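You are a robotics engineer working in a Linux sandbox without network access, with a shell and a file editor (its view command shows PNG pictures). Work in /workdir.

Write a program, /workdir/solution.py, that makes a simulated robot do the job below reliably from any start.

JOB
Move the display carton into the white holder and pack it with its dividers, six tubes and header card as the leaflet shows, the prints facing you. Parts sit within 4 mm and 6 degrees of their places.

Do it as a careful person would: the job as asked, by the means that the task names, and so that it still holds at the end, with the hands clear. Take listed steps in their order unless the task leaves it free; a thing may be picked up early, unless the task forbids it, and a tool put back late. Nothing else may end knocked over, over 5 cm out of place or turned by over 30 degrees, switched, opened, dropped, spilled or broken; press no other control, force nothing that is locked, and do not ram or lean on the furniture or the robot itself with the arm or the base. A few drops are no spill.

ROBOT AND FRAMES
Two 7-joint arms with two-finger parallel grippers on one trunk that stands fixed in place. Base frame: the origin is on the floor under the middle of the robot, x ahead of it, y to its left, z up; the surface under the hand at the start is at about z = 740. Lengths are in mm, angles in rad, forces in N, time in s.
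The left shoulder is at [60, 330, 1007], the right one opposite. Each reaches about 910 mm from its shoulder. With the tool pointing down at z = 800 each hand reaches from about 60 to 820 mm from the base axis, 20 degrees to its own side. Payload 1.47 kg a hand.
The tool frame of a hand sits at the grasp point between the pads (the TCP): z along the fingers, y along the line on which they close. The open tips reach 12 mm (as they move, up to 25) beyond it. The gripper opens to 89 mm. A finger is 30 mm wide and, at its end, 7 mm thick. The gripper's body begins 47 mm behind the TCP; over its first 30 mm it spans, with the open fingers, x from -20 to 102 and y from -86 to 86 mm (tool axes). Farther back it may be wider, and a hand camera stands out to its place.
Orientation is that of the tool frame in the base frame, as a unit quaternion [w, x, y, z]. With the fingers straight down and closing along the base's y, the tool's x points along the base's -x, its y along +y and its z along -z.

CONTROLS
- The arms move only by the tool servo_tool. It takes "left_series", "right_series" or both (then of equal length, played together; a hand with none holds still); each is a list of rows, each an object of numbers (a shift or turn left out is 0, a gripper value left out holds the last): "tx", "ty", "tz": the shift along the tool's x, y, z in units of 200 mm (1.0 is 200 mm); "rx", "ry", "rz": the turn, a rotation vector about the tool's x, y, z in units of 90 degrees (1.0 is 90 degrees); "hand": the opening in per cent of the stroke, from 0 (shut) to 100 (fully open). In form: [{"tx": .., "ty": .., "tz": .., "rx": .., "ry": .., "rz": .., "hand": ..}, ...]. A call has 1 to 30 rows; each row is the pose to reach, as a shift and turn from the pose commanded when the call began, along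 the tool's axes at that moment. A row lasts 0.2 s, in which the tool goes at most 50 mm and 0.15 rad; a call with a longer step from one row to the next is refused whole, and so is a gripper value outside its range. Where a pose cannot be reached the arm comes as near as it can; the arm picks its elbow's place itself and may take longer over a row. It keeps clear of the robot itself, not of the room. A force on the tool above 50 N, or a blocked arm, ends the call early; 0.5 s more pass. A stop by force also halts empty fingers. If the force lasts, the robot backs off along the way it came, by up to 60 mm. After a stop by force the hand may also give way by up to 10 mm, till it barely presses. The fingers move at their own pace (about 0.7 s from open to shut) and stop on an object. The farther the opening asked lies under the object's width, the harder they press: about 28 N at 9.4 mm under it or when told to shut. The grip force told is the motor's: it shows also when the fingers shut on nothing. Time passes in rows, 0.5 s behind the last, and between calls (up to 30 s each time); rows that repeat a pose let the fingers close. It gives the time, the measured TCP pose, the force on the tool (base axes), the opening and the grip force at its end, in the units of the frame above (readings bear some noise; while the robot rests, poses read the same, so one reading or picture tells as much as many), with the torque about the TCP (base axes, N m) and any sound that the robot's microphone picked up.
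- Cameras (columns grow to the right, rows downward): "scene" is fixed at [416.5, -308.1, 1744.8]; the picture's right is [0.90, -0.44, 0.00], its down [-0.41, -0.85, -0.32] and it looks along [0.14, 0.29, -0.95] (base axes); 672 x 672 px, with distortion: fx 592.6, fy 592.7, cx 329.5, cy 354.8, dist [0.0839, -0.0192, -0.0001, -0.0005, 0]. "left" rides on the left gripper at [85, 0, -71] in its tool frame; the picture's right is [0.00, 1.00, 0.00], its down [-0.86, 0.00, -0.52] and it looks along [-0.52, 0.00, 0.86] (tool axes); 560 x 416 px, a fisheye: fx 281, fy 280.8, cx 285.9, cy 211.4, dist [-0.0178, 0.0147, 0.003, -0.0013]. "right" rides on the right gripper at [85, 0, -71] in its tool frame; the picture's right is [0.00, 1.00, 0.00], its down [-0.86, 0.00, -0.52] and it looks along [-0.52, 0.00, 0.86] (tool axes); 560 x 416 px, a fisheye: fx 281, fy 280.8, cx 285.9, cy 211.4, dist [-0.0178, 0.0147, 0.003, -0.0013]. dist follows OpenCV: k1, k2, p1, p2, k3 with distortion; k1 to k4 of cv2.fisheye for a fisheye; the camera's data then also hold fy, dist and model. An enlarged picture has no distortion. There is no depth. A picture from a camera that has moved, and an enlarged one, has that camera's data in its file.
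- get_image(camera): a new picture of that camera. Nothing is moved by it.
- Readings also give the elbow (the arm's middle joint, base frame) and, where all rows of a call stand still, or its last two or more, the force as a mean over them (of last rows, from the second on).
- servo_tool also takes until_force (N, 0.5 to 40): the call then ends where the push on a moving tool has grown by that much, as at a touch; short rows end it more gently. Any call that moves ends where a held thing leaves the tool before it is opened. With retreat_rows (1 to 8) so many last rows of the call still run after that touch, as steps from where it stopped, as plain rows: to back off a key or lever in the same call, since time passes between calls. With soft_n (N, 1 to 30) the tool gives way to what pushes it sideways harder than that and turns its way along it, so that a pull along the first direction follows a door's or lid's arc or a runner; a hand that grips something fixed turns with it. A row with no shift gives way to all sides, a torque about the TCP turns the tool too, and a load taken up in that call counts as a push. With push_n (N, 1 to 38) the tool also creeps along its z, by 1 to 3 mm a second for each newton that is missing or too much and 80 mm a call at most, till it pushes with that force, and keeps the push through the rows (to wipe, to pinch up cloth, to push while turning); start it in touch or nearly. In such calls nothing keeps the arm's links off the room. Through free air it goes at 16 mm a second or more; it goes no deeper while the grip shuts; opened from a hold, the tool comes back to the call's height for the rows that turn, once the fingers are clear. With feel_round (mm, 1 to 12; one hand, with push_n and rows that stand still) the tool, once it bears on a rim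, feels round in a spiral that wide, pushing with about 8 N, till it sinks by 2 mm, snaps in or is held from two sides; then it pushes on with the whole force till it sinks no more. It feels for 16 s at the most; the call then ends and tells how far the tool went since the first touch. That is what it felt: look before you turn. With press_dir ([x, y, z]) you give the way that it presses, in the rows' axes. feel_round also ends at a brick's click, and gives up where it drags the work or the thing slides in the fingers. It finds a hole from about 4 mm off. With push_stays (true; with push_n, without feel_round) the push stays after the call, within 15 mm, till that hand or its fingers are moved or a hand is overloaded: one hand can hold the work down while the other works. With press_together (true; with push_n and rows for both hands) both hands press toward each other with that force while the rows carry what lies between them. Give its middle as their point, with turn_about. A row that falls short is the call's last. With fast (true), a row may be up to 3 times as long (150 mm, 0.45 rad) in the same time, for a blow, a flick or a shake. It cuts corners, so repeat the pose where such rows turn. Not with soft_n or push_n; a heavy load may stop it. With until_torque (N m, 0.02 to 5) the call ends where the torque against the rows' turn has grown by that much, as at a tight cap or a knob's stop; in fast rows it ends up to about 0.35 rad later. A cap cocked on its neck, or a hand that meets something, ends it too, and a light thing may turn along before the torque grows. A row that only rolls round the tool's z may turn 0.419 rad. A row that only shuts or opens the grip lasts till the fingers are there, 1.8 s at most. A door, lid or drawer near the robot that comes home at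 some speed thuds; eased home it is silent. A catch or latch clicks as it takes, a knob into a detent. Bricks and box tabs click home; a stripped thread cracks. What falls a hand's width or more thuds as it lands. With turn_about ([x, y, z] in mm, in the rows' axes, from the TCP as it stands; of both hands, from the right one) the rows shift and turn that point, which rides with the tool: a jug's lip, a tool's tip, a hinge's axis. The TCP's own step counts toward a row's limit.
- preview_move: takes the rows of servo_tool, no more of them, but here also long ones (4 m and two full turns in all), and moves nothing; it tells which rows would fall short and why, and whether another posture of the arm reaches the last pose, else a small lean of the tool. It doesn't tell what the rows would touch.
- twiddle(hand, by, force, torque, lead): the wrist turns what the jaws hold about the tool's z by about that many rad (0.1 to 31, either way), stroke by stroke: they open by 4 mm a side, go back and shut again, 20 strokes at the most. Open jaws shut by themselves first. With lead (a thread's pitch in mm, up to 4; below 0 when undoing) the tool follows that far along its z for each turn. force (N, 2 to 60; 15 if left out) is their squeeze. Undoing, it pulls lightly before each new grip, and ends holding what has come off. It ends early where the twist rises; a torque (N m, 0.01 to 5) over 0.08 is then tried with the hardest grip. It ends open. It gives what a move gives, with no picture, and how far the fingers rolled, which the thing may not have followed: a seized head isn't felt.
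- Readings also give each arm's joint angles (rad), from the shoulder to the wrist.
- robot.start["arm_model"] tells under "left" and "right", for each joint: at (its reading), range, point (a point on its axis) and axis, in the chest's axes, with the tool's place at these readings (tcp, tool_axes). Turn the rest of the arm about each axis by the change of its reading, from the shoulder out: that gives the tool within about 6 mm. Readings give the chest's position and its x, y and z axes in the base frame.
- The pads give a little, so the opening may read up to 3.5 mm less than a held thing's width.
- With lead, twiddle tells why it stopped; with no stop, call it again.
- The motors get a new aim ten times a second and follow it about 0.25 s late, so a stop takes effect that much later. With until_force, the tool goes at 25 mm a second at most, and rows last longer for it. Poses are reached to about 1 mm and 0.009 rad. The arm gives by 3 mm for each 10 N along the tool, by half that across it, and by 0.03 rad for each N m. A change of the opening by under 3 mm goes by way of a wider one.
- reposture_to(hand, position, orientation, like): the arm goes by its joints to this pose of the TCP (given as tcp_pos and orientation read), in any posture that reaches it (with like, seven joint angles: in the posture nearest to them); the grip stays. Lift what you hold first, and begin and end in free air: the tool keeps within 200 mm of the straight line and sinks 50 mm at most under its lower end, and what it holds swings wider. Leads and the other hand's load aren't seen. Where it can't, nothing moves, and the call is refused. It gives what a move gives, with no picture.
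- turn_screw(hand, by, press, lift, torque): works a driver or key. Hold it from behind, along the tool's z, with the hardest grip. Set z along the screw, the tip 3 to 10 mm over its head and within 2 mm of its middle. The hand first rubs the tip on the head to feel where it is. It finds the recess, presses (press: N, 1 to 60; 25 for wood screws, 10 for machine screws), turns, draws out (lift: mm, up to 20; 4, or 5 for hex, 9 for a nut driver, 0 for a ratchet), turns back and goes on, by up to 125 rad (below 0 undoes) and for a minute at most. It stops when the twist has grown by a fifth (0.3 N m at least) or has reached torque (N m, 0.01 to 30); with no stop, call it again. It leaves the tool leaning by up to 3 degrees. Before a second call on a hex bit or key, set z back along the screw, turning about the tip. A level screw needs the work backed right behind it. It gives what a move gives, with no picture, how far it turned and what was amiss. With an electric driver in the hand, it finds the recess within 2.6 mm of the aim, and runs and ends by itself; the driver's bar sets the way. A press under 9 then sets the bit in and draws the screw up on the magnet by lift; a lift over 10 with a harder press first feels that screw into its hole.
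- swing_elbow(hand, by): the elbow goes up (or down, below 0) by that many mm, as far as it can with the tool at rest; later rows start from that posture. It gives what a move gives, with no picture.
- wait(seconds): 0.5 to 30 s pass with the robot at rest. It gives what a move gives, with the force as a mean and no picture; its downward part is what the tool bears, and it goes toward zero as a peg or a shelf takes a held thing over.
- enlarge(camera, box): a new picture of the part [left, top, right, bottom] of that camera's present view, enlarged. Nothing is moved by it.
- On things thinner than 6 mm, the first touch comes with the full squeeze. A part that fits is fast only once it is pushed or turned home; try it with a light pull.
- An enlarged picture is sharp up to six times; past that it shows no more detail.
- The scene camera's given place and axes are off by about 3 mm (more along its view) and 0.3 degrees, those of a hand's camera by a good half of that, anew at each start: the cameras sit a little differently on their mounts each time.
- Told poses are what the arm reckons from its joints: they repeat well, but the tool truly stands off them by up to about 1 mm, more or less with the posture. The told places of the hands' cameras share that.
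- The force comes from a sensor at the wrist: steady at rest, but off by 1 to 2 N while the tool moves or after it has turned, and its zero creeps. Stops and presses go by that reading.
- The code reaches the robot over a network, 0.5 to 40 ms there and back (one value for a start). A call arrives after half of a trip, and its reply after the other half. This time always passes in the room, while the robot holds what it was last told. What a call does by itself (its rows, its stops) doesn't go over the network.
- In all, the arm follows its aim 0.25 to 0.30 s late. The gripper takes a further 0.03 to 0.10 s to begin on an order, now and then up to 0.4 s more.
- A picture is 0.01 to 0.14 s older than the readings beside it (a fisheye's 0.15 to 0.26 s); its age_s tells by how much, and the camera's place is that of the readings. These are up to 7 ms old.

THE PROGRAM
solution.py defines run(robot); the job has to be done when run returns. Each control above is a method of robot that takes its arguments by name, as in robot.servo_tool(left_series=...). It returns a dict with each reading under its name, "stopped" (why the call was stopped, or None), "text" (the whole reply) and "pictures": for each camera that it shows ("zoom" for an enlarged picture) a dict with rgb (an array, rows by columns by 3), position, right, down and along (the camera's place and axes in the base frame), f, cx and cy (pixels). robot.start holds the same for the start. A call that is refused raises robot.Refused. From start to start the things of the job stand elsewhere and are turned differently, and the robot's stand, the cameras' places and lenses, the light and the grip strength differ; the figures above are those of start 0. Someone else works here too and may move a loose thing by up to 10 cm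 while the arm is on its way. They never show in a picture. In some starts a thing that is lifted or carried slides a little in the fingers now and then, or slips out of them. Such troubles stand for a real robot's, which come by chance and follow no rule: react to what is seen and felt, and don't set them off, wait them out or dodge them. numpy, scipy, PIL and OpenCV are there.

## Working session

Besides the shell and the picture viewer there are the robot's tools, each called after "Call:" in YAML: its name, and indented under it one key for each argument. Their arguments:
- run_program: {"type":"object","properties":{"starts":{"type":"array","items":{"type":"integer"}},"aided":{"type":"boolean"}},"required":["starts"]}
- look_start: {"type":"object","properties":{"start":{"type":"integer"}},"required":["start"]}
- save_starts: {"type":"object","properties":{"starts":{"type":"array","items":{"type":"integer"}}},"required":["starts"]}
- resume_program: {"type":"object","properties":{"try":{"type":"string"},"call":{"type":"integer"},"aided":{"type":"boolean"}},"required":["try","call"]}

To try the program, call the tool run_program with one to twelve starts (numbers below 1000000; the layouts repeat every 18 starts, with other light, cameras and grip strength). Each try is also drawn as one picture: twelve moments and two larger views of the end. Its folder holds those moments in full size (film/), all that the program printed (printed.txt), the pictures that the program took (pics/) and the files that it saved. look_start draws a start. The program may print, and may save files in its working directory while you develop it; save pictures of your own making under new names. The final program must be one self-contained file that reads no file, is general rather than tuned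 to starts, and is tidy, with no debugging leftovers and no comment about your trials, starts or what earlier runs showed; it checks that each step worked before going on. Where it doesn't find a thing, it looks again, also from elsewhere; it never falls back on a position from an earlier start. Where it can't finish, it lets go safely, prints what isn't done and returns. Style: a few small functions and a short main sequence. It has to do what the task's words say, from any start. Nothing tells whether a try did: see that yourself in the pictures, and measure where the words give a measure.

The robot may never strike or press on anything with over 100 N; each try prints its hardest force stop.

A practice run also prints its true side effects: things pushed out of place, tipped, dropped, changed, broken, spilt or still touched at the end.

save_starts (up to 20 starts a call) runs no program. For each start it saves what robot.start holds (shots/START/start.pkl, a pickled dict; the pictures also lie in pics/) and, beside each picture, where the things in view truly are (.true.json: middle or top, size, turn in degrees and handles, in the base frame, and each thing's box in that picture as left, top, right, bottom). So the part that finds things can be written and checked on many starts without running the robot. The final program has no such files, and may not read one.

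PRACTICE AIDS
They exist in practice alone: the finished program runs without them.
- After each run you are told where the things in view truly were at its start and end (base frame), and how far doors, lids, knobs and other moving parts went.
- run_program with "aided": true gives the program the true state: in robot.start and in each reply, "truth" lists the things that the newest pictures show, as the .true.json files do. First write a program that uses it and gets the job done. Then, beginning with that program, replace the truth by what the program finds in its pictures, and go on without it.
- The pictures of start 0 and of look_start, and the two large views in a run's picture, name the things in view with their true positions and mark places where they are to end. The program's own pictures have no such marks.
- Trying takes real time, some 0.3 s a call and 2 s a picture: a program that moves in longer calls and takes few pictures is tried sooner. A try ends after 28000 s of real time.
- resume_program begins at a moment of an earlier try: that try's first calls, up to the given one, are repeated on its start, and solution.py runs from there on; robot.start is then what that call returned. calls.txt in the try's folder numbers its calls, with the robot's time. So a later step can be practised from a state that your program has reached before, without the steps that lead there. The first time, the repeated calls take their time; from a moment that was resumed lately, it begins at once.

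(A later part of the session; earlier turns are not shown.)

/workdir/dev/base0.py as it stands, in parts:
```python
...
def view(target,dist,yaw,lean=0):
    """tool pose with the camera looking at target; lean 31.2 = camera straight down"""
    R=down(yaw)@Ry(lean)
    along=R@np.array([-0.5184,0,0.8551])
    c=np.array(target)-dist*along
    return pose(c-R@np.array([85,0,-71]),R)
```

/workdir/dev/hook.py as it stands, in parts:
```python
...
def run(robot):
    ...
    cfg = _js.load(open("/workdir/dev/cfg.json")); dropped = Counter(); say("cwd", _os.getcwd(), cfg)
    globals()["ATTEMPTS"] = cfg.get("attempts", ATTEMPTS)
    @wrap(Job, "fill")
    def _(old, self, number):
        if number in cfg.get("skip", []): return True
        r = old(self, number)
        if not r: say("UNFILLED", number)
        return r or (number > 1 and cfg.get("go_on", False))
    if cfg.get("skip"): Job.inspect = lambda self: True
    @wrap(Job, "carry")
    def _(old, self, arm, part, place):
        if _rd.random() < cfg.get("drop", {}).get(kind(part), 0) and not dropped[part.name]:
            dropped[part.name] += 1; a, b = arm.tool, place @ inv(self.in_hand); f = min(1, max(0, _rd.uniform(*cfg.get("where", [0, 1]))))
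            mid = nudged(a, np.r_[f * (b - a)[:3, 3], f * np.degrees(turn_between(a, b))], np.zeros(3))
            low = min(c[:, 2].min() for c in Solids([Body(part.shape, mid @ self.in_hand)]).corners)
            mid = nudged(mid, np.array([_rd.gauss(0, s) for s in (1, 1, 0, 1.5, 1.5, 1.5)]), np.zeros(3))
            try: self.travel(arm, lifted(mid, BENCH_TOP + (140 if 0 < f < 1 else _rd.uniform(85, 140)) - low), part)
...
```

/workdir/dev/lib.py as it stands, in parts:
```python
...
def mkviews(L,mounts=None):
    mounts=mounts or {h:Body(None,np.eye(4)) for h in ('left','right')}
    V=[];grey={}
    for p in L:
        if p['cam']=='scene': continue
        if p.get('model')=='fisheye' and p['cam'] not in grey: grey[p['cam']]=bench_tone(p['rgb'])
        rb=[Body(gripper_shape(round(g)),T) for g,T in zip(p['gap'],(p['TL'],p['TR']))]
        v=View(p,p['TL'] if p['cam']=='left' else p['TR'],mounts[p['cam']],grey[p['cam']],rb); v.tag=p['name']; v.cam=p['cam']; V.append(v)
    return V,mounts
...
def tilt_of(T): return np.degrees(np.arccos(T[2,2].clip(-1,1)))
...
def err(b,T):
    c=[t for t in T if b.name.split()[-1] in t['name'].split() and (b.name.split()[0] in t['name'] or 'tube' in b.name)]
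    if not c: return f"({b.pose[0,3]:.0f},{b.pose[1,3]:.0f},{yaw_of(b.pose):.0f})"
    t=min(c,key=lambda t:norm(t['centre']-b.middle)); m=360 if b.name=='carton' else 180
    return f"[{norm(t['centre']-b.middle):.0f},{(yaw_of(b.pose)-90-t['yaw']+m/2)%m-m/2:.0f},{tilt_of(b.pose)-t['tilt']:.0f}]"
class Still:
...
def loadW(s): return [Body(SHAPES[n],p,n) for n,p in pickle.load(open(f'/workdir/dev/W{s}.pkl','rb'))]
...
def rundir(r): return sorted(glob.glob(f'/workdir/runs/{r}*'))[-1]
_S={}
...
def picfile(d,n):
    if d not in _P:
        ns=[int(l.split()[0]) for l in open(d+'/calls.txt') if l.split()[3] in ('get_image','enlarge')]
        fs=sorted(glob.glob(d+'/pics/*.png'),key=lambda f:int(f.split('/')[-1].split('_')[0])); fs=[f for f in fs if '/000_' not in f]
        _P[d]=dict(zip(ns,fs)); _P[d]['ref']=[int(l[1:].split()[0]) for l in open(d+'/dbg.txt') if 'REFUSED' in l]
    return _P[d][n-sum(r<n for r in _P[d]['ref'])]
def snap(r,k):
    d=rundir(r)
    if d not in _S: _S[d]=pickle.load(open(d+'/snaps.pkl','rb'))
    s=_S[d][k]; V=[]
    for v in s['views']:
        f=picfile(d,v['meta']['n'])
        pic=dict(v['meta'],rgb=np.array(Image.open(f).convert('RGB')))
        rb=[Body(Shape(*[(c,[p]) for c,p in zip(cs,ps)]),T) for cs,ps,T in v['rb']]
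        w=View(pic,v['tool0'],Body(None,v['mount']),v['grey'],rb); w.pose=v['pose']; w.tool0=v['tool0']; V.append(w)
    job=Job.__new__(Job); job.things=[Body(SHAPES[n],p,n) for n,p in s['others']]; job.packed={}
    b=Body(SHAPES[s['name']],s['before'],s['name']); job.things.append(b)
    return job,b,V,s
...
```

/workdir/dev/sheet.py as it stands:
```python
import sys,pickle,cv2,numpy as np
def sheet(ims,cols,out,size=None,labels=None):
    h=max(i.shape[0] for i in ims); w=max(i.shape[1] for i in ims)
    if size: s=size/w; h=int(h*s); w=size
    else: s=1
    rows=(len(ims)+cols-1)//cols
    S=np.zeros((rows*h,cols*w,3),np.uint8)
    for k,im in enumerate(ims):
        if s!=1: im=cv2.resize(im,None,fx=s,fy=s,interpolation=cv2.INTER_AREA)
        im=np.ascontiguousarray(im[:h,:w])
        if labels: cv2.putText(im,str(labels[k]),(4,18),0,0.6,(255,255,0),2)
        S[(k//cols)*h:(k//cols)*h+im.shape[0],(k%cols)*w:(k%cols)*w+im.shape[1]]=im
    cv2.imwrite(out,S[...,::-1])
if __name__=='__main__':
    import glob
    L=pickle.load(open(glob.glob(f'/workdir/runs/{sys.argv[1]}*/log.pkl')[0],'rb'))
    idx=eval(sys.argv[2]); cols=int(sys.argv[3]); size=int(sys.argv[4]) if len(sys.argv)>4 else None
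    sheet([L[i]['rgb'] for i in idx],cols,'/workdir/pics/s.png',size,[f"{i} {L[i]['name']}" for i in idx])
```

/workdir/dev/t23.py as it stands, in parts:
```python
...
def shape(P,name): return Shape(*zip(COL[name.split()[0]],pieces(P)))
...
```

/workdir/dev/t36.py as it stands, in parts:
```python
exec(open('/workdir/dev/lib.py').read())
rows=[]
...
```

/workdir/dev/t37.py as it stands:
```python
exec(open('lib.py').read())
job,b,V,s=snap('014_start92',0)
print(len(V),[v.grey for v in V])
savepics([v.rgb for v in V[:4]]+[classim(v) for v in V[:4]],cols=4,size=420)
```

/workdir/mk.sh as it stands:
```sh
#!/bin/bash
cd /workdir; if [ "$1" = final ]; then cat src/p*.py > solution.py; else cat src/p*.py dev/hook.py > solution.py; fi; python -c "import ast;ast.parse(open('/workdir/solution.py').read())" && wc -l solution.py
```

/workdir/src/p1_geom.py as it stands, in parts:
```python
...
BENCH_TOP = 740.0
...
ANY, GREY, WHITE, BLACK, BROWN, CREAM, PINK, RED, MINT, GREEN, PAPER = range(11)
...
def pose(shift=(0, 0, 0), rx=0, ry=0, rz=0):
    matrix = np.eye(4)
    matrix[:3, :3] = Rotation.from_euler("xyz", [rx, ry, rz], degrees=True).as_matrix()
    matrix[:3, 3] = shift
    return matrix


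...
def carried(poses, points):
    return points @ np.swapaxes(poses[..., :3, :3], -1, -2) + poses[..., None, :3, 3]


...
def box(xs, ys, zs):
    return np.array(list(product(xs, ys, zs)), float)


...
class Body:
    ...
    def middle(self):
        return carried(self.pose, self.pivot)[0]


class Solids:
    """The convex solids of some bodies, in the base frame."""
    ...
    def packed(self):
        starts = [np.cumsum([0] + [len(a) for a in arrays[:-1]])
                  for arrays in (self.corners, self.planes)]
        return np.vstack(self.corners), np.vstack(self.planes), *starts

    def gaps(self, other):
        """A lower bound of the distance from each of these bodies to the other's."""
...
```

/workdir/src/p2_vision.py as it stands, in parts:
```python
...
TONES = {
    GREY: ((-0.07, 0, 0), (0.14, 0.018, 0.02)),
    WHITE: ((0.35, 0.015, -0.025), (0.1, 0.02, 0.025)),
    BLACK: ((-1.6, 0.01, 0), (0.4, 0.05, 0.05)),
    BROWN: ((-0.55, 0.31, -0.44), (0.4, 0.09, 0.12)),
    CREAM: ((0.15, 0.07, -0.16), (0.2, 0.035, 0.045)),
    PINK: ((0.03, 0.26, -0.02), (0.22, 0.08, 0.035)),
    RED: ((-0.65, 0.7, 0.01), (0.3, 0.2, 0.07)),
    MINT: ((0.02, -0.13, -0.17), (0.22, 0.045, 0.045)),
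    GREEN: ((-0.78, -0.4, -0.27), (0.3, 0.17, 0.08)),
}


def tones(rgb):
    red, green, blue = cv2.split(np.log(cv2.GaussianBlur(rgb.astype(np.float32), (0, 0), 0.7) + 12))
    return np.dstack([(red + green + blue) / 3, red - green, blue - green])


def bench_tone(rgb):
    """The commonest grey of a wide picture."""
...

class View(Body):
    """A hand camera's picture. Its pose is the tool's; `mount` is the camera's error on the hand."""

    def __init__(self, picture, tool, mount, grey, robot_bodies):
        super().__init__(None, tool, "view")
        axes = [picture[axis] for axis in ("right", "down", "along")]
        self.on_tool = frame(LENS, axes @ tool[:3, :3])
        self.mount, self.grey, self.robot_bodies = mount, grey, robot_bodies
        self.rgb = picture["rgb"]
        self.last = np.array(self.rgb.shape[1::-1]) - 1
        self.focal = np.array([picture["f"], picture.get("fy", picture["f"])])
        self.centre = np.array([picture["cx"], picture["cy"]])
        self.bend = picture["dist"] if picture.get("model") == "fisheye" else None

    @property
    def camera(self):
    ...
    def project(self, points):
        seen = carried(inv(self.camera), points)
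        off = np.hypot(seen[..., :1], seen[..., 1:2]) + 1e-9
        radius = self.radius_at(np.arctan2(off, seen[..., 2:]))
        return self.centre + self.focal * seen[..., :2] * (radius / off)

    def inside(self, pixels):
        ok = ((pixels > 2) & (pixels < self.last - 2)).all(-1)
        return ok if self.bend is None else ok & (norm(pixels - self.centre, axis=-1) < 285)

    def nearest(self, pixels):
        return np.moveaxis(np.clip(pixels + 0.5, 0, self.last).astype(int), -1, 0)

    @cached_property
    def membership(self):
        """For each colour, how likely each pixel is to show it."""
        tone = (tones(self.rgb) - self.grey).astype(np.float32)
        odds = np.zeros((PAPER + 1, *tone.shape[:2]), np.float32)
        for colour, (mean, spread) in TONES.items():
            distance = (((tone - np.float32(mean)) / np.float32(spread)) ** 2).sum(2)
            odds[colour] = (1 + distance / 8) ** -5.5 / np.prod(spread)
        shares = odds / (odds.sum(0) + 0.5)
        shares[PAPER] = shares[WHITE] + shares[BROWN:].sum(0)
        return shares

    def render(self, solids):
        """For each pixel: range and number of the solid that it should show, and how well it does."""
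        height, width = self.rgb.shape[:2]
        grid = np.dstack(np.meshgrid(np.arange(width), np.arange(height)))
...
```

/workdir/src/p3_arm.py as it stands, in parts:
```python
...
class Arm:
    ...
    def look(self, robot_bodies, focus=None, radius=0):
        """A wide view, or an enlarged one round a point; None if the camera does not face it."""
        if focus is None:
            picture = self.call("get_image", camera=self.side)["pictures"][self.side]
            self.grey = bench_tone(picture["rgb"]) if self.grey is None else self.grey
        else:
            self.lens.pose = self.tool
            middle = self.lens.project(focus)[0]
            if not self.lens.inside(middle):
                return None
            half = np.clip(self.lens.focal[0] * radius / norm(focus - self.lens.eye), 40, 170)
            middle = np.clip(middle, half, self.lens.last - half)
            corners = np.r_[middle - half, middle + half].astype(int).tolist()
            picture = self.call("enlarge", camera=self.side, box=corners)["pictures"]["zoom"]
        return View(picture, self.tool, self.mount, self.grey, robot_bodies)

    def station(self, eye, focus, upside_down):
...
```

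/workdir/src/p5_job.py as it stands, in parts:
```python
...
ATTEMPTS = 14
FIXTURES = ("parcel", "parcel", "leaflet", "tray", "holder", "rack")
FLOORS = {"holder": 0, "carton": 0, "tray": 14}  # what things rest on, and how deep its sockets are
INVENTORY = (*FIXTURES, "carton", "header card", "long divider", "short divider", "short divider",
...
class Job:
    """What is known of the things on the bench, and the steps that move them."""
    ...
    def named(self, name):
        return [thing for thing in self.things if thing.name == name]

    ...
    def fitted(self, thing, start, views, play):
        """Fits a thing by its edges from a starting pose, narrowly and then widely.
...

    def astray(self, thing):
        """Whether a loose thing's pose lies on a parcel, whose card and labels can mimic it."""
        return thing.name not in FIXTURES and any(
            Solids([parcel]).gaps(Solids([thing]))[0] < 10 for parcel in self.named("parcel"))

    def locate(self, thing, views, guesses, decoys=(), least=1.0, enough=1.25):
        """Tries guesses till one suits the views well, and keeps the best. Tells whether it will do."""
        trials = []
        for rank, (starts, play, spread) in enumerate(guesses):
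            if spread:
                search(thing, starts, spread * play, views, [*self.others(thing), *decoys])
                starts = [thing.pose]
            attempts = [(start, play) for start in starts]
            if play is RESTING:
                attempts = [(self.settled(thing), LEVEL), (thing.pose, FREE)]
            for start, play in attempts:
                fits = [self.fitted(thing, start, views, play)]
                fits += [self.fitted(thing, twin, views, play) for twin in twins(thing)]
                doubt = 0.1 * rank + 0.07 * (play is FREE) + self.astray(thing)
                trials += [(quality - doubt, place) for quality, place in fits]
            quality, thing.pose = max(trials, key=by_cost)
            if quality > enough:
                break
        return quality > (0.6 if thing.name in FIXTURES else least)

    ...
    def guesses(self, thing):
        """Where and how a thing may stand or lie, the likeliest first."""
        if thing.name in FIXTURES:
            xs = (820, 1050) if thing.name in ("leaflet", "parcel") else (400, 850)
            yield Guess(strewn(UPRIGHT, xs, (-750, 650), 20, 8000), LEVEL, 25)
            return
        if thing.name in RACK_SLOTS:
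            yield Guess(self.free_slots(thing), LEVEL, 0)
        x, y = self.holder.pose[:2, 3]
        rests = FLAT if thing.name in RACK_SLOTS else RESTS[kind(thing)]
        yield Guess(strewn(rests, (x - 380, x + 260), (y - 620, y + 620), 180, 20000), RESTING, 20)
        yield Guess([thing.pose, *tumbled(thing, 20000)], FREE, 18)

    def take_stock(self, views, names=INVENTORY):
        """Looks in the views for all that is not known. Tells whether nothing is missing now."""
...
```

View /workdir/pics/s.png

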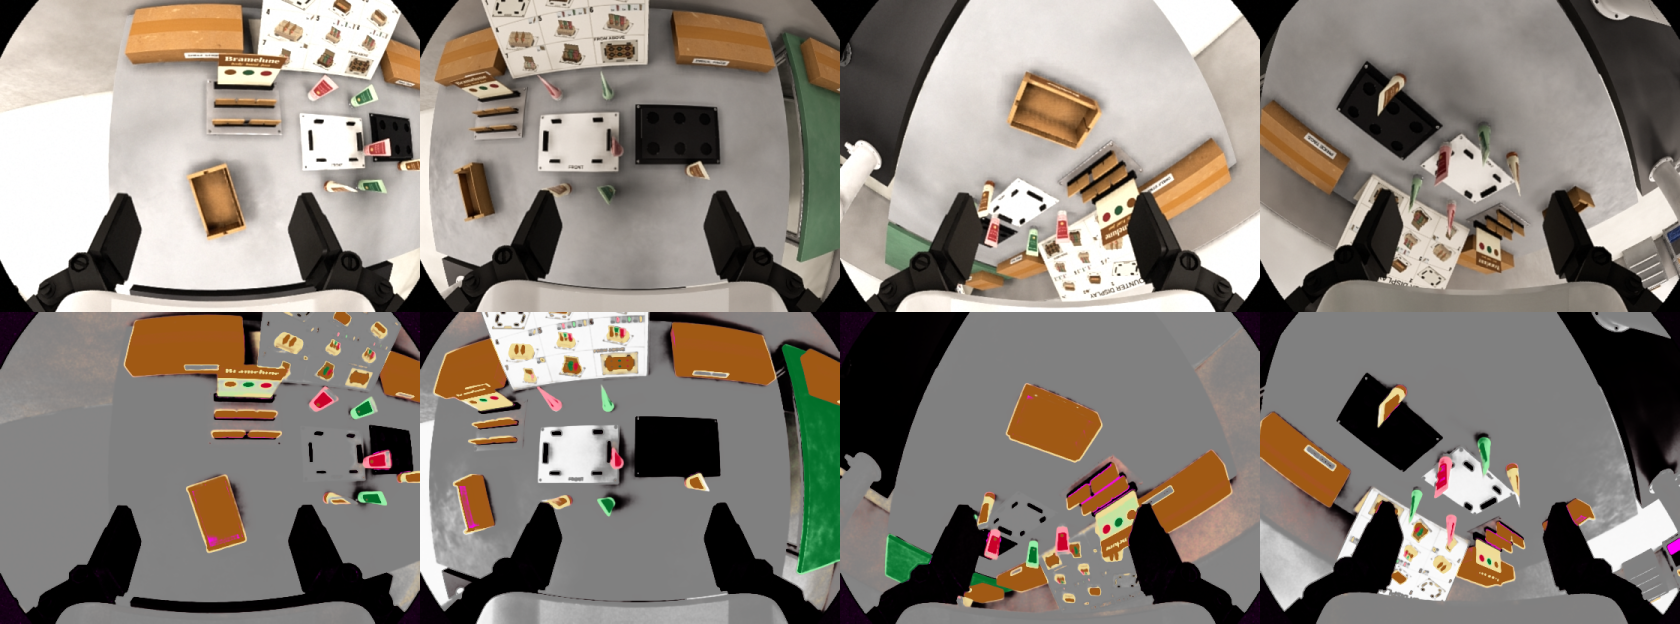

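```bash
cd /workdir/dev; export OMP_NUM_THREADS=1 OPENBLAS_NUM_THREADS=1; cat > t38.py <<'E'
exec(open('lib.py').read())
def bt(v):
    g=box(np.arange(300,860,10),np.arange(-600,600,10),[BENCH_TOP]); px=v.project(g); c,r=v.nearest(px[v.inside(px)])
    t=tones(v.rgb)[r,c]; t=t[(t[:,0]>4.1)&(norm(t[:,1:],axis=1)<0.25)]; m=np.median(t,0)
    for _ in range(5): m=t[norm((t-m)/(0.25,0.06,0.06),axis=1)<1].mean(0)
    return m
for d in sorted(glob.glob('/workdir/runs/01[1-4]*')):
    r=d.split('/')[-1]
    try: job,b,V,s=snap(r,0)
    except Exception as e: print(r,e); continue
    sn=_S[rundir(r)]; H=[o for o in sn[20]['others'] if o[0]=='holder']
    out=[]
    for v in V[:4]:
        px=v.project(carried(H[0][1],box(np.arange(-35,36,5),np.arange(-60,61,5),[6]))); c,rr=v.nearest(px); w=np.median(tones(v.rgb)[rr,c],0)
        out.append(f"{v.grey[0]:.2f}/{bt(v)[0]:.2f}/w{w[0]-bt(v)[0]:.2f}")
    print(r,*out); del _S[rundir(r)]
E
python t38.py
```

```text
011_start57 5.05/5.00/w0.41 5.06/5.06/w0.39 5.05/4.95/w0.41 5.06/5.15/w0.41
011_start59 4.99/4.96/w0.45 4.98/4.95/w0.44 4.99/4.82/w0.44 4.98/4.96/w0.44
012_start55 4.89/4.85/w0.46 4.81/4.79/w0.46 4.89/4.97/w0.48 4.81/4.81/w0.47
012_start61 5.21/5.18/w0.41 5.07/5.04/w0.38 5.21/5.20/w0.38 5.07/5.12/w0.30
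012_start64 5.08/5.04/w0.32 5.27/5.24/w0.31 5.08/5.05/w0.28 5.27/5.13/w0.10
012_start69 5.07/5.04/w0.40 5.12/5.12/w0.37 5.07/5.05/w0.37 5.12/5.03/w0.33
013_start56 4.86/4.79/w0.44 4.88/4.88/w0.41 4.86/4.87/w0.49 4.88/4.84/w0.49
013_start74 5.10/5.05/w0.41 4.97/4.94/w0.39 5.10/4.98/w0.43 4.97/4.93/w0.43
013_start75 5.12/5.08/w0.40 5.06/5.06/w0.36 5.12/5.17/w0.40 5.06/5.11/w0.39
013_start77 4.95/4.89/w0.43 5.03/5.03/w0.43 4.95/4.95/w0.44 5.03/4.92/w0.45
014_start80 5.08/5.04/w0.26 5.12/5.13/w0.25 5.08/5.05/w0.32 5.12/5.11/w0.33
014_start84 4.91/4.83/w0.19 4.95/4.96/w0.20 4.91/4.81/w0.27 4.95/4.90/w0.31
014_start85 4.99/4.91/w0.30 5.08/5.07/w0.34 4.99/4.86/w0.42 5.08/5.16/w0.39
014_start88 4.90/4.87/w0.51 4.89/4.88/w0.47 4.90/4.91/w0.50 4.89/4.82/w0.47
014_start92 5.49/5.42/w0.00 5.14/5.15/w0.27 5.49/5.35/w-0.50 5.14/5.10/w0.30
014_start93 5.01/4.95/w0.44 4.96/4.96/w0.39 5.01/4.97/w0.44 4.96/4.87/w0.48
014_start95 4.75/4.65/w0.44 5.04/5.04/w0.40 4.75/4.70/w0.43 5.04/4.89/w0.48
014_start99 4.89/4.84/w0.50 4.94/4.95/w0.44 4.89/4.91/w0.46 4.94/4.99/w0.46
```

```bash
cd /workdir/dev; export OMP_NUM_THREADS=1 OPENBLAS_NUM_THREADS=1; cat > t39.py <<'E'
exec(open('lib.py').read())
for r in sys.argv[1:]:
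    snap(r,0); sn=_S[rundir(r)]; out=[]
    for k in range(36,len(sn),3):
        job,b,V,s=snap(r,k); b.pose=s['after']
        for v in V[:2]:
            if v.bend is not None: continue
            so=Solids(job.things+v.robot_bodies); depth,solid,_=v.render(so); col=so.colours[solid]; t=tones(v.rgb)-v.grey
            def m(c):
                mask=cv2.erode(((col==c)&(depth>0)).astype(np.uint8),np.ones((7,7)))>0
                return np.median(t[mask][:,0]) if mask.sum()>1500 else np.nan
            out.append([m(GREY),m(WHITE),m(BROWN),m(BLACK)])
    out=np.array(out); print(r,len(out)); print(np.nanpercentile(out,[0,10,50,90,100],axis=0).T); del _S[rundir(r)]
E
python t39.py 012_start55 012_start64 014_start84 014_start80 2>/dev/null
```

```text
012_start55 30
[[-0.2  -0.14 -0.08 -0.01  0.04]
 [-0.01  0.19  0.3   0.38  0.43]
 [-1.81 -1.46 -0.81 -0.58 -0.44]
 [-2.04 -1.91 -1.65 -1.43 -1.34]]
012_start64 30
[[-0.26 -0.16 -0.07  0.07  0.14]
 [ 0.08  0.14  0.22  0.36  0.39]
 [-1.63 -1.32 -0.76 -0.58 -0.27]
 [-1.99 -1.83 -1.54 -1.32 -1.13]]
014_start84 14
[[-0.28 -0.25 -0.14 -0.09 -0.08]
 [ 0.13  0.13  0.21  0.27  0.35]
 [-1.79 -1.51 -1.   -0.79 -0.66]
 [-2.04 -1.99 -1.86 -1.48 -1.38]]
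014_start80 18
[[-0.26 -0.17 -0.07  0.06  0.11]
 [-0.49  0.04  0.22  0.27  0.32]
 [-1.98 -1.11 -0.7  -0.1  -0.08]
 [-2.18 -2.   -1.76 -1.42 -1.33]]
```

```bash
cd /workdir; python - <<'E'
import re
p='src/p2_vision.py'; s=open(p).read()
s=s.replace('''    GREY: ((-0.07, 0, 0), (0.14, 0.018, 0.02)),
    WHITE: ((0.35, 0.015, -0.025), (0.1, 0.02, 0.025)),
    BLACK: ((-1.6, 0.01, 0), (0.4, 0.05, 0.05)),
    BROWN: ((-0.55, 0.31, -0.44), (0.4, 0.09, 0.12)),
    CREAM: ((0.15, 0.07, -0.16), (0.2, 0.035, 0.045)),
    PINK: ((0.03, 0.26, -0.02), (0.22, 0.08, 0.035)),
    RED: ((-0.65, 0.7, 0.01), (0.3, 0.2, 0.07)),
    MINT: ((0.02, -0.13, -0.17), (0.22, 0.045, 0.045)),
    GREEN: ((-0.78, -0.4, -0.27), (0.3, 0.17, 0.08)),
''','''    GREY: ((-0.05, 0, 0), (0.14, 0.018, 0.02)),
    WHITE: ((0.36, 0.015, -0.025), (0.1, 0.02, 0.025)),
    BLACK: ((-1.6, 0.01, 0), (0.4, 0.05, 0.05)),
    BROWN: ((-0.55, 0.31, -0.44), (0.4, 0.09, 0.12)),
    CREAM: ((0.17, 0.07, -0.16), (0.2, 0.035, 0.045)),
    PINK: ((0.05, 0.26, -0.02), (0.22, 0.08, 0.035)),
    RED: ((-0.63, 0.7, 0.01), (0.3, 0.2, 0.07)),
    MINT: ((0.04, -0.13, -0.17), (0.22, 0.045, 0.045)),
    GREEN: ((-0.76, -0.4, -0.27), (0.3, 0.17, 0.08)),
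''')
old=s[s.index('def tones(rgb):'):s.index('class View(Body):')]
new='''TO_TONE = np.float32([[1 / 3, 1 / 3, 1 / 3], [1, -1, 0], [0, -1, 1]])


def tones(rgb):
    return cv2.transform(np.log(cv2.GaussianBlur(rgb.astype(np.float32), (0, 0), 0.7) + 12), TO_TONE)


def saturated(tone):
    """A tone as it shows in a picture whose values end at 255."""
    return TO_TONE @ np.minimum(inv(TO_TONE) @ tone, np.log(255 + 12))


'''
s=s.replace(old,new).replace("}\n\n\nTO_TONE","}\nTO_TONE")
s=s.replace('''    @cached_property
    def membership(self):
        """For each colour, how likely each pixel is to show it."""
        tone = (tones(self.rgb) - self.grey).astype(np.float32)
        odds = np.zeros((PAPER + 1, *tone.shape[:2]), np.float32)
        for colour, (mean, spread) in TONES.items():
            distance = (((tone - np.float32(mean)) / np.float32(spread)) ** 2).sum(2)
''','''    def bench_tone(self):
        """The commonest grey of the bench's top."""
        pixels = self.project(box(range(300, 860, 10), range(-600, 600, 10), [BENCH_TOP]))
        column, row = self.nearest(pixels[self.inside(pixels)])
        greys = tones(self.rgb)[row, column]
        greys = greys[(greys[:, 0] > 4) & (norm(greys[:, 1:], axis=1) < 0.3)]
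        tone = np.median(greys, 0)
        for _ in range(5):
            tone = greys[norm((greys - tone) / (0.25, 0.06, 0.06), axis=1) < 1].mean(0)
        return tone

    @cached_property
    def membership(self):
        """For each colour, how likely each pixel is to show it."""
        tone = tones(self.rgb)
        odds = np.zeros((PAPER + 1, *tone.shape[:2]), np.float32)
        for colour, (mean, spread) in TONES.items():
            distance = (((tone - np.float32(saturated(self.grey + mean))) / np.float32(spread)) ** 2).sum(2)
''')
open(p,'w').write(s)
p='src/p3_arm.py'; s=open(p).read()
s=s.replace('''            self.grey = bench_tone(picture["rgb"]) if self.grey is None else self.grey
''','')
s=s.replace('''        return View(picture, self.tool, self.mount, self.grey, robot_bodies)
''','''        view = View(picture, self.tool, self.mount, self.grey, robot_bodies)
        self.grey = view.grey
        return view
''')
open(p,'w').write(s)
p='src/p2_vision.py'; s=open(p).read()
s=s.replace('''        self.mount, self.grey, self.robot_bodies = mount, grey, robot_bodies
''','''        self.mount, self.robot_bodies = mount, robot_bodies
''').replace('''        self.bend = picture["dist"] if picture.get("model") == "fisheye" else None
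''','''        self.bend = picture["dist"] if picture.get("model") == "fisheye" else None
        self.grey = self.bench_tone() if grey is None else grey
''')
open(p,'w').write(s)
p='dev/lib.py'; s=open(p).read()
s=s.replace("        if p.get('model')=='fisheye' and p['cam'] not in grey: grey[p['cam']]=bench_tone(p['rgb'])\n","")
s=s.replace("grey[p['cam']],rb); v.tag","grey.get(p['cam']),rb); grey[p['cam']]=v.grey; v.tag")
s=s.replace("w=View(pic,v['tool0'],Body(None,v['mount']),v['grey'],rb);","w=View(pic,v['tool0'],Body(None,v['mount']),regrey(d,v),rb);")
s=s.replace("def snap(r,k):","""_G={}
def regrey(d,v):
    if int(d.split('/')[-1][:3])>14: return v['grey']
    if d not in _G:
        _G[d]={}
        for u in _S[d][0]['views'][:2]:
            pic=dict(u['meta'],rgb=np.array(Image.open(picfile(d,u['meta']['n'])).convert('RGB')))
            _G[d][tuple(u['grey'])]=View(pic,u['tool0'],Body(None,u['mount']),None,[]).grey
    return _G[d][tuple(v['grey'])]
def snap(r,k):""")
open(p,'w').write(s)
E
cd dev; export OMP_NUM_THREADS=1 OPENBLAS_NUM_THREADS=1; python t37.py
```

```text
4 [array([ 5.38,  0.03, -0.03], dtype=float32), array([ 5.15,  0.04, -0.03], dtype=float32), array([ 5.38,  0.03, -0.03], dtype=float32), array([ 5.15,  0.04, -0.03], dtype=float32)]
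```

View /workdir/pics/s.png

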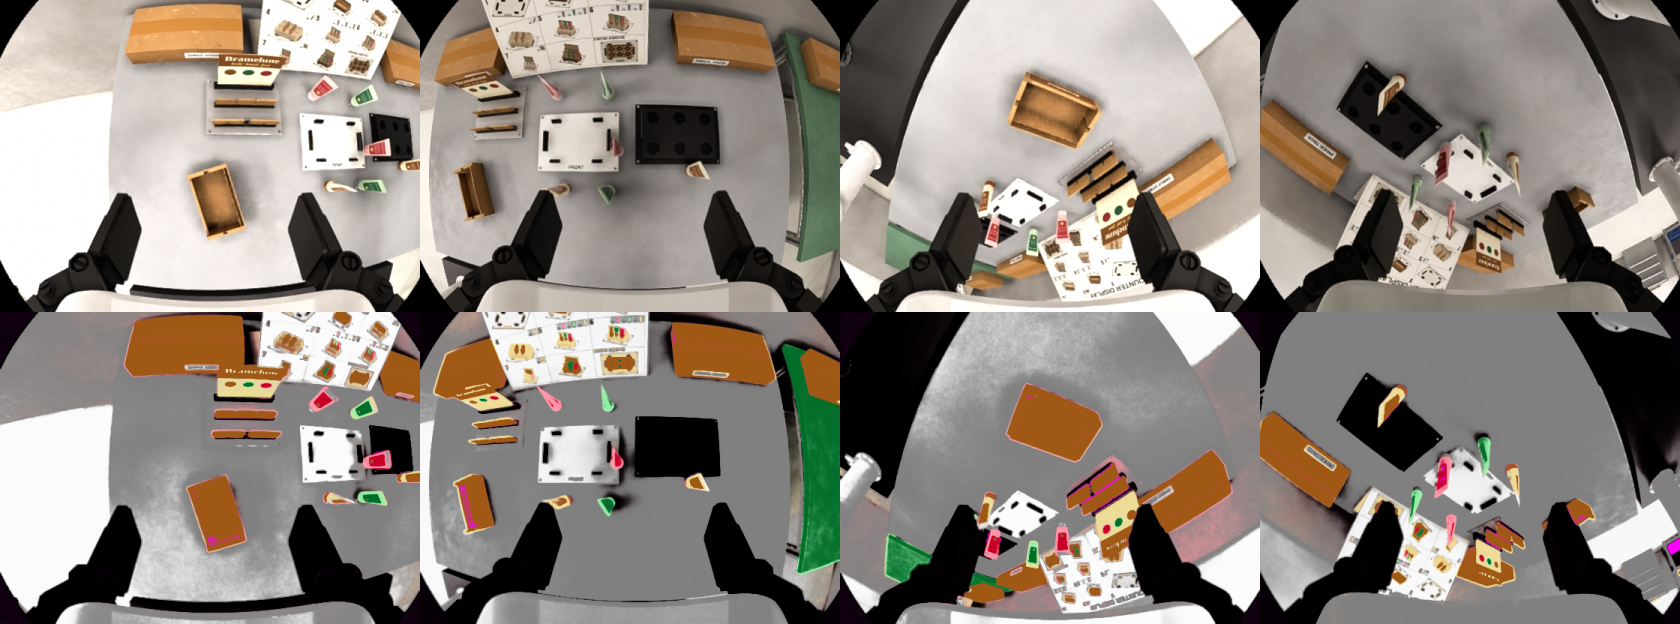

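```bash
cd /workdir; python - <<'E'
p='src/p5_job.py'; s=open(p).read()
old=s[s.index('    def astray(self, thing):'):s.index('    def locate(')]
new='''    def astray(self, thing):
        """Whether a pose lies in the bench, or among the things at its back, which can mimic a part."""
        solids = Solids([thing])
        return thing.name not in BACKDROP and (
            thing.middle[0] > 880 or solids.packed[0][:, 2].min() < BENCH_TOP - 8
            or any(Solids([parcel]).gaps(solids)[0] < 10 for parcel in self.named("parcel")))

'''
s=s.replace(old,new)
s=s.replace('''FIXTURES = ("parcel", "parcel", "leaflet", "tray", "holder", "rack")
''','''BACKDROP = ("parcel", "parcel", "leaflet")
FIXTURES = (*BACKDROP, "tray", "holder", "rack")
''').replace('''thing.name in ("leaflet", "parcel") else''','''thing.name in BACKDROP else''')
open(p,'w').write(s)
E
cd dev; cat > t40.py <<'E'
exec(open('lib.py').read())
for r in sys.argv[1:]:
    j,b,V,s=snap(r,0); sn=_S[rundir(r)]; t0=time.time()
    T=s['truth']
    job=Job(Still(int(r.split('start')[1]))); Q={}
    q0=job.fitted
    def q(th,*a):
        r=q0(th,*a); Q.setdefault(th,[]).append(round(float(r[0]),2)); return r
    job.fitted=q
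    job.take_stock(V[:4],FIXTURES); job.take_stock(V[:4])
    print(r,round(time.time()-t0),' '.join(f"{'' if b in job.things else '!'}{b.name[:3]}{max(Q[b])}{err(b,T)}" for b in Q),flush=True); del _S[rundir(r)]
E
export OMP_NUM_THREADS=1 OPENBLAS_NUM_THREADS=1; python t40.py 014_start92 014_start84 012_start64 > a.txt 2>&1 & python t40.py 014_start80 014_start95 012_start61 > b.txt 2>&1; wait; cat a.txt b.txt
```

```text
014_start92 53 par1.38(924,281,-1) par1.2(925,-578,2) lea1.43(922,-126,2) tra1.55(627,-419,0) hol1.4(608,-148,0) rac1.03(702,122,0) car1.57[0,0,0] hea1.64[2,-0,-0] lon1.52[2,0,0] sho1.56[2,1,0] sho1.49[2,-0,0] pin1.39[1,2,0] gre1.27[3,2,0] cre1.26[1,2,0] pin1.39[2,1,0] gre1.28[2,0,0] cre1.55[2,1,0]
014_start84 80 par1.21(925,280,-2) par1.05(923,-577,2) lea1.55(914,-149,-2) tra1.49(627,-422,0) hol1.15(610,-149,0) rac0.93(703,121,-0) car1.4[1,0,0] hea1.48[3,-0,-0] lon1.49[2,-0,0] sho1.45[2,-1,0] sho1.45[2,-1,0] pin1.34[1,-1,0] gre1.27[3,2,0] cre1.43[3,2,0] pin1.52[7,-2,1] gre1.23[2,7,0] cre1.45[3,-0,0]
012_start64 66 par1.44(927,382,-2) par1.04(922,-476,4) lea1.26(911,-46,-12) tra1.68(627,-318,-0) hol1.4(609,-48,-0) rac1.05(702,223,-0) car1.55[3,-0,0] hea1.6[3,0,-0] lon1.47[2,-0,0] sho1.53[2,0,0] sho1.4[3,-0,0] pin1.26[1,2,0] gre1.45[1,1,0] cre1.51[2,1,0] pin1.31[2,4,0] gre1.2[2,1,0] cre1.4[4,-0,-1]
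014_start80 62 par1.46(924,279,-2) par1.2(925,-580,2) lea1.48(918,-156,5) tra1.78(625,-420,0) hol1.4(607,-151,0) rac1.07(700,121,-0) car1.59[2,-0,0] hea1.62[0,1,0] lon1.47[1,1,0] sho1.45[0,1,0] sho1.37[2,-2,0] pin1.36[3,1,0] gre1.31[1,-3,0] cre1.49[2,3,0] pin1.41[1,3,0] gre1.54[1,0,0] cre1.59[1,2,0]
014_start95 63 par1.16(926,-379,3) par1.33(924,478,-2) lea1.54(915,34,-1) tra1.59(626,-221,0) hol1.47(608,51,-0) rac1.0(702,320,-0) car1.45[1,0,0] hea1.55[1,-0,-0] lon1.52[1,0,1] sho1.54[2,1,1] sho1.46[2,0,1] pin1.33[2,-1,0] gre1.32[3,1,0] cre1.46[2,2,0] pin1.29[2,2,0] gre1.37[2,1,0] cre1.42[3,2,1]
012_start61 91 par1.17(924,-477,3) par1.51(924,381,-2) lea1.54(938,-71,4) tra1.7(625,-319,0) hol1.43(607,-49,0) rac1.08(700,222,-0) car1.62[1,-0,0] hea1.66[2,0,0] lon1.47[2,0,1] sho1.45[2,0,1] sho1.43[2,-0,1] pin1.4[1,-1,0] gre1.44[1,-0,-1] cre1.54[1,-1,0] pin1.45[1,2,0] !gre1.38[2,0,-1] !gre0.82[249,19,23] !gre0.64[401,24,0] cre1.51[2,0,-0]
```

```bash
cd /workdir/dev; grep -E "see#.*green" ../runs/012_start61/dbg.txt | head -8 | cut -c1-170; export OMP_NUM_THREADS=1 OPENBLAS_NUM_THREADS=1; cat > t41.py <<'E'
exec(open('lib.py').read())
j,b,V,s=snap('012_start61',0); sn=_S[rundir('012_start61')]
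for k in range(10,22):
    if 'green' in sn[k]['name']:
        job,b,V,s=snap('012_start61',k)
        for rep in range(3):
            f=job.fitted
            def q(th,*a):
                r=Job.fitted(job,th,*a); print('  ',round(r[0],2),th.middle,round(tilt_of(th.pose)),Solids([th]).packed[0][:,2].min(),job.astray(th)); return r
            job.fitted=q
            print(k,job.locate(b,V,job.guesses(b)))
E
python t41.py
```

```text
[19 25s]    see#12 green tube ok [1.45] [ 541.3 -338.5  756.5] y-13.2 t97.7 moved 903.2/98.4 ERR[-0.6  1.  -0.4] y-0.2 t-0.3
[19 25s]    see#15 green tube ok [1.38] [ 709.9 -364.5  753.9] y1.4 t96.3 moved 1093.7/96.4 ERR[ 1.5  1.3 -1.6] y0.4 t-1.7
[22 53s]    see#27 green tube ok [1.51] [ 541.3 -338.8  756. ] y-13.7 t97.5 moved 0.3/1.3 ERR[-0.6  1.  -0.7] y-0.7 t-0.5
[22 53s]    see#30 green tube ok [1.41] [ 708.9 -364.7  755.7] y1.4 t97.8 moved 1.3/1.8 ERR[ 0.3  1.1 -1.3] y0.4 t-0.2
[463 810s]    see#83 green tube ok [1.3] [ 708.3 -364.2  757. ] y0.9 t97.4 moved 1.8/2.4 ERR[-0.2  0.8  0.4] y-0.1 t-0.6
[481 838s]    see#84 green tube ok [1.26] [ 400.5 -171.9  826.7] y90.1 t52.9 moved 1.4/1.1 ERR[0.8 0.2 0.3] y0.1 t-0.1
[497 865s]    see#85 green tube ok [1.45] [627.2 -47.8 825.5] y-0.5 t1.1 moved 1.5/0.6 ERR[0.1 1.3 0.5] y-0.5 t0.1
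[504 879s]    see#86 green tube ok [1.35] [627.5 -48.9 749.2] y-0.2 t0.6 moved 1.4/0.0 ERR[0.9 2.1 0.2] y-0.2 t0.6
   1.43 [ 484.43 -324.87  748.3 ] 97 738.6649874729914 False
   1.43 [ 484.37 -324.96  748.81] 98 739.2956185746399 False
12 True
   1.44 [ 484.42 -324.88  748.3 ] 97 738.6650388500559 False
   1.43 [ 484.37 -324.83  748.9 ] 98 739.3332943621622 False
12 True
   1.44 [ 484.4  -324.97  748.3 ] 97 738.6650889325514 False
   1.43 [ 484.41 -324.94  748.58] 98 739.1355164310917 False
12 True
   1.34 [ 767.5  -362.58  748.3 ] 97 738.6625497501481 True
   1.34 [ 768.19 -362.59  748.14] 96 737.257068816191 True
   1.35 [ 768.34 -362.66  748.01] 96 737.0639318038193 True
15 False
   1.33 [ 767.5  -362.57  748.3 ] 97 738.6625307657921 True
   1.34 [ 768.17 -362.59  748.15] 96 737.260672881485 True
   1.36 [ 768.44 -362.73  747.6 ] 96 736.8814365762954 True
15 False
   1.34 [ 767.52 -362.6   748.3 ] 97 738.6624973443592 True
   1.35 [ 768.52 -362.72  747.67] 96 736.7612931509118 True
   1.34 [ 768.44 -362.7   747.76] 96 736.8756904300795 True
15 False
```

```bash
cd /workdir/dev; export OMP_NUM_THREADS=1 OPENBLAS_NUM_THREADS=1; python - <<'E'
exec(open('lib.py').read())
for s in range(36,54):
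    W=loadW(s); P=[b for b in W if b.name in BACKDROP]
    print(s%18,[(b.name[:3],int(b.pose[0,3])) for b in P],'maxmid',max(int(b.middle[0]) for b in W if b.name not in BACKDROP), sorted([(round(Solids(P).gaps(Solids([b])).min()),b.name[:5]) for b in W if b.name not in BACKDROP])[:3])
E
```

```text
0 [('par', 924), ('par', 924), ('lea', 921)] maxmid 753 [(53, 'green'), (53, 'rack'), (75, 'heade')]
1 [('par', 923), ('par', 921), ('lea', 930)] maxmid 772 [(40, 'pink '), (53, 'rack'), (78, 'heade')]
2 [('par', 926), ('par', 924), ('lea', 920)] maxmid 754 [(36, 'rack'), (56, 'pink '), (62, 'heade')]
3 [('par', 923), ('par', 924), ('lea', 923)] maxmid 753 [(48, 'rack'), (69, 'pink '), (71, 'heade')]
4 [('par', 924), ('par', 923), ('lea', 946)] maxmid 789 [(38, 'pink '), (57, 'green'), (57, 'rack')]
5 [('par', 924), ('par', 923), ('lea', 913)] maxmid 752 [(40, 'rack'), (61, 'heade'), (65, 'pink ')]
6 [('par', 922), ('par', 921), ('lea', 900)] maxmid 752 [(2, 'pink '), (20, 'rack'), (42, 'green')]
7 [('par', 926), ('par', 919), ('lea', 938)] maxmid 774 [(-1, 'green'), (11, 'cream'), (48, 'rack')]
8 [('par', 926), ('par', 924), ('lea', 918)] maxmid 753 [(27, 'rack'), (52, 'heade'), (63, 'pink ')]
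9 [('par', 923), ('par', 923), ('lea', 908)] maxmid 759 [(31, 'cream'), (35, 'rack'), (44, 'green')]
10 [('par', 926), ('par', 925), ('lea', 912)] maxmid 776 [(6, 'cream'), (39, 'cream'), (56, 'rack')]
11 [('par', 922), ('par', 923), ('lea', 895)] maxmid 755 [(22, 'cream'), (23, 'rack'), (45, 'heade')]
12 [('par', 925), ('par', 922), ('lea', 912)] maxmid 753 [(39, 'rack'), (51, 'cream'), (61, 'heade')]
13 [('par', 927), ('par', 926), ('lea', 902)] maxmid 786 [(28, 'pink '), (43, 'cream'), (44, 'rack')]
14 [('par', 973), ('par', 978), ('lea', 997)] maxmid 819 [(56, 'rack'), (65, 'cream'), (80, 'heade')]
15 [('par', 975), ('par', 973), ('lea', 935)] maxmid 803 [(24, 'rack'), (38, 'cream'), (47, 'heade')]
16 [('par', 926), ('par', 926), ('lea', 916)] maxmid 754 [(22, 'rack'), (48, 'heade'), (67, 'green')]
17 [('par', 932), ('par', 921), ('lea', 948)] maxmid 783 [(42, 'cream'), (58, 'rack'), (59, 'green')]
```

```bash
cd /workdir; python - <<'E'
p='src/p5_job.py'; s=open(p).read()
old=s[s.index('    def astray(self, thing):'):s.index('    def locate(')]
new='''    def astray(self, thing):
        """Whether a pose lies in the bench, or among the things at its back, which can mimic a part."""
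        back = max((parcel.middle[0] for parcel in self.named("parcel")), default=1000) - 92
        return thing.name not in BACKDROP and (
            thing.middle[0] > back or Solids([thing]).packed[0][:, 2].min() < BENCH_TOP - 10)

'''
s=s.replace(old,new)
open(p,'w').write(s)
p='dev/hook.py'; s=open(p).read()
s=s.replace('''    if cfg.get("skip"): Job.inspect''','''    if cfg.get("survey_only"): Job.fill = lambda self, n: False
    if cfg.get("skip"): Job.inspect''')
open(p,'w').write(s)
E
echo '{"survey_only":true}' > dev/cfg.json; ./mk.sh
```

```text
1583 solution.py
```

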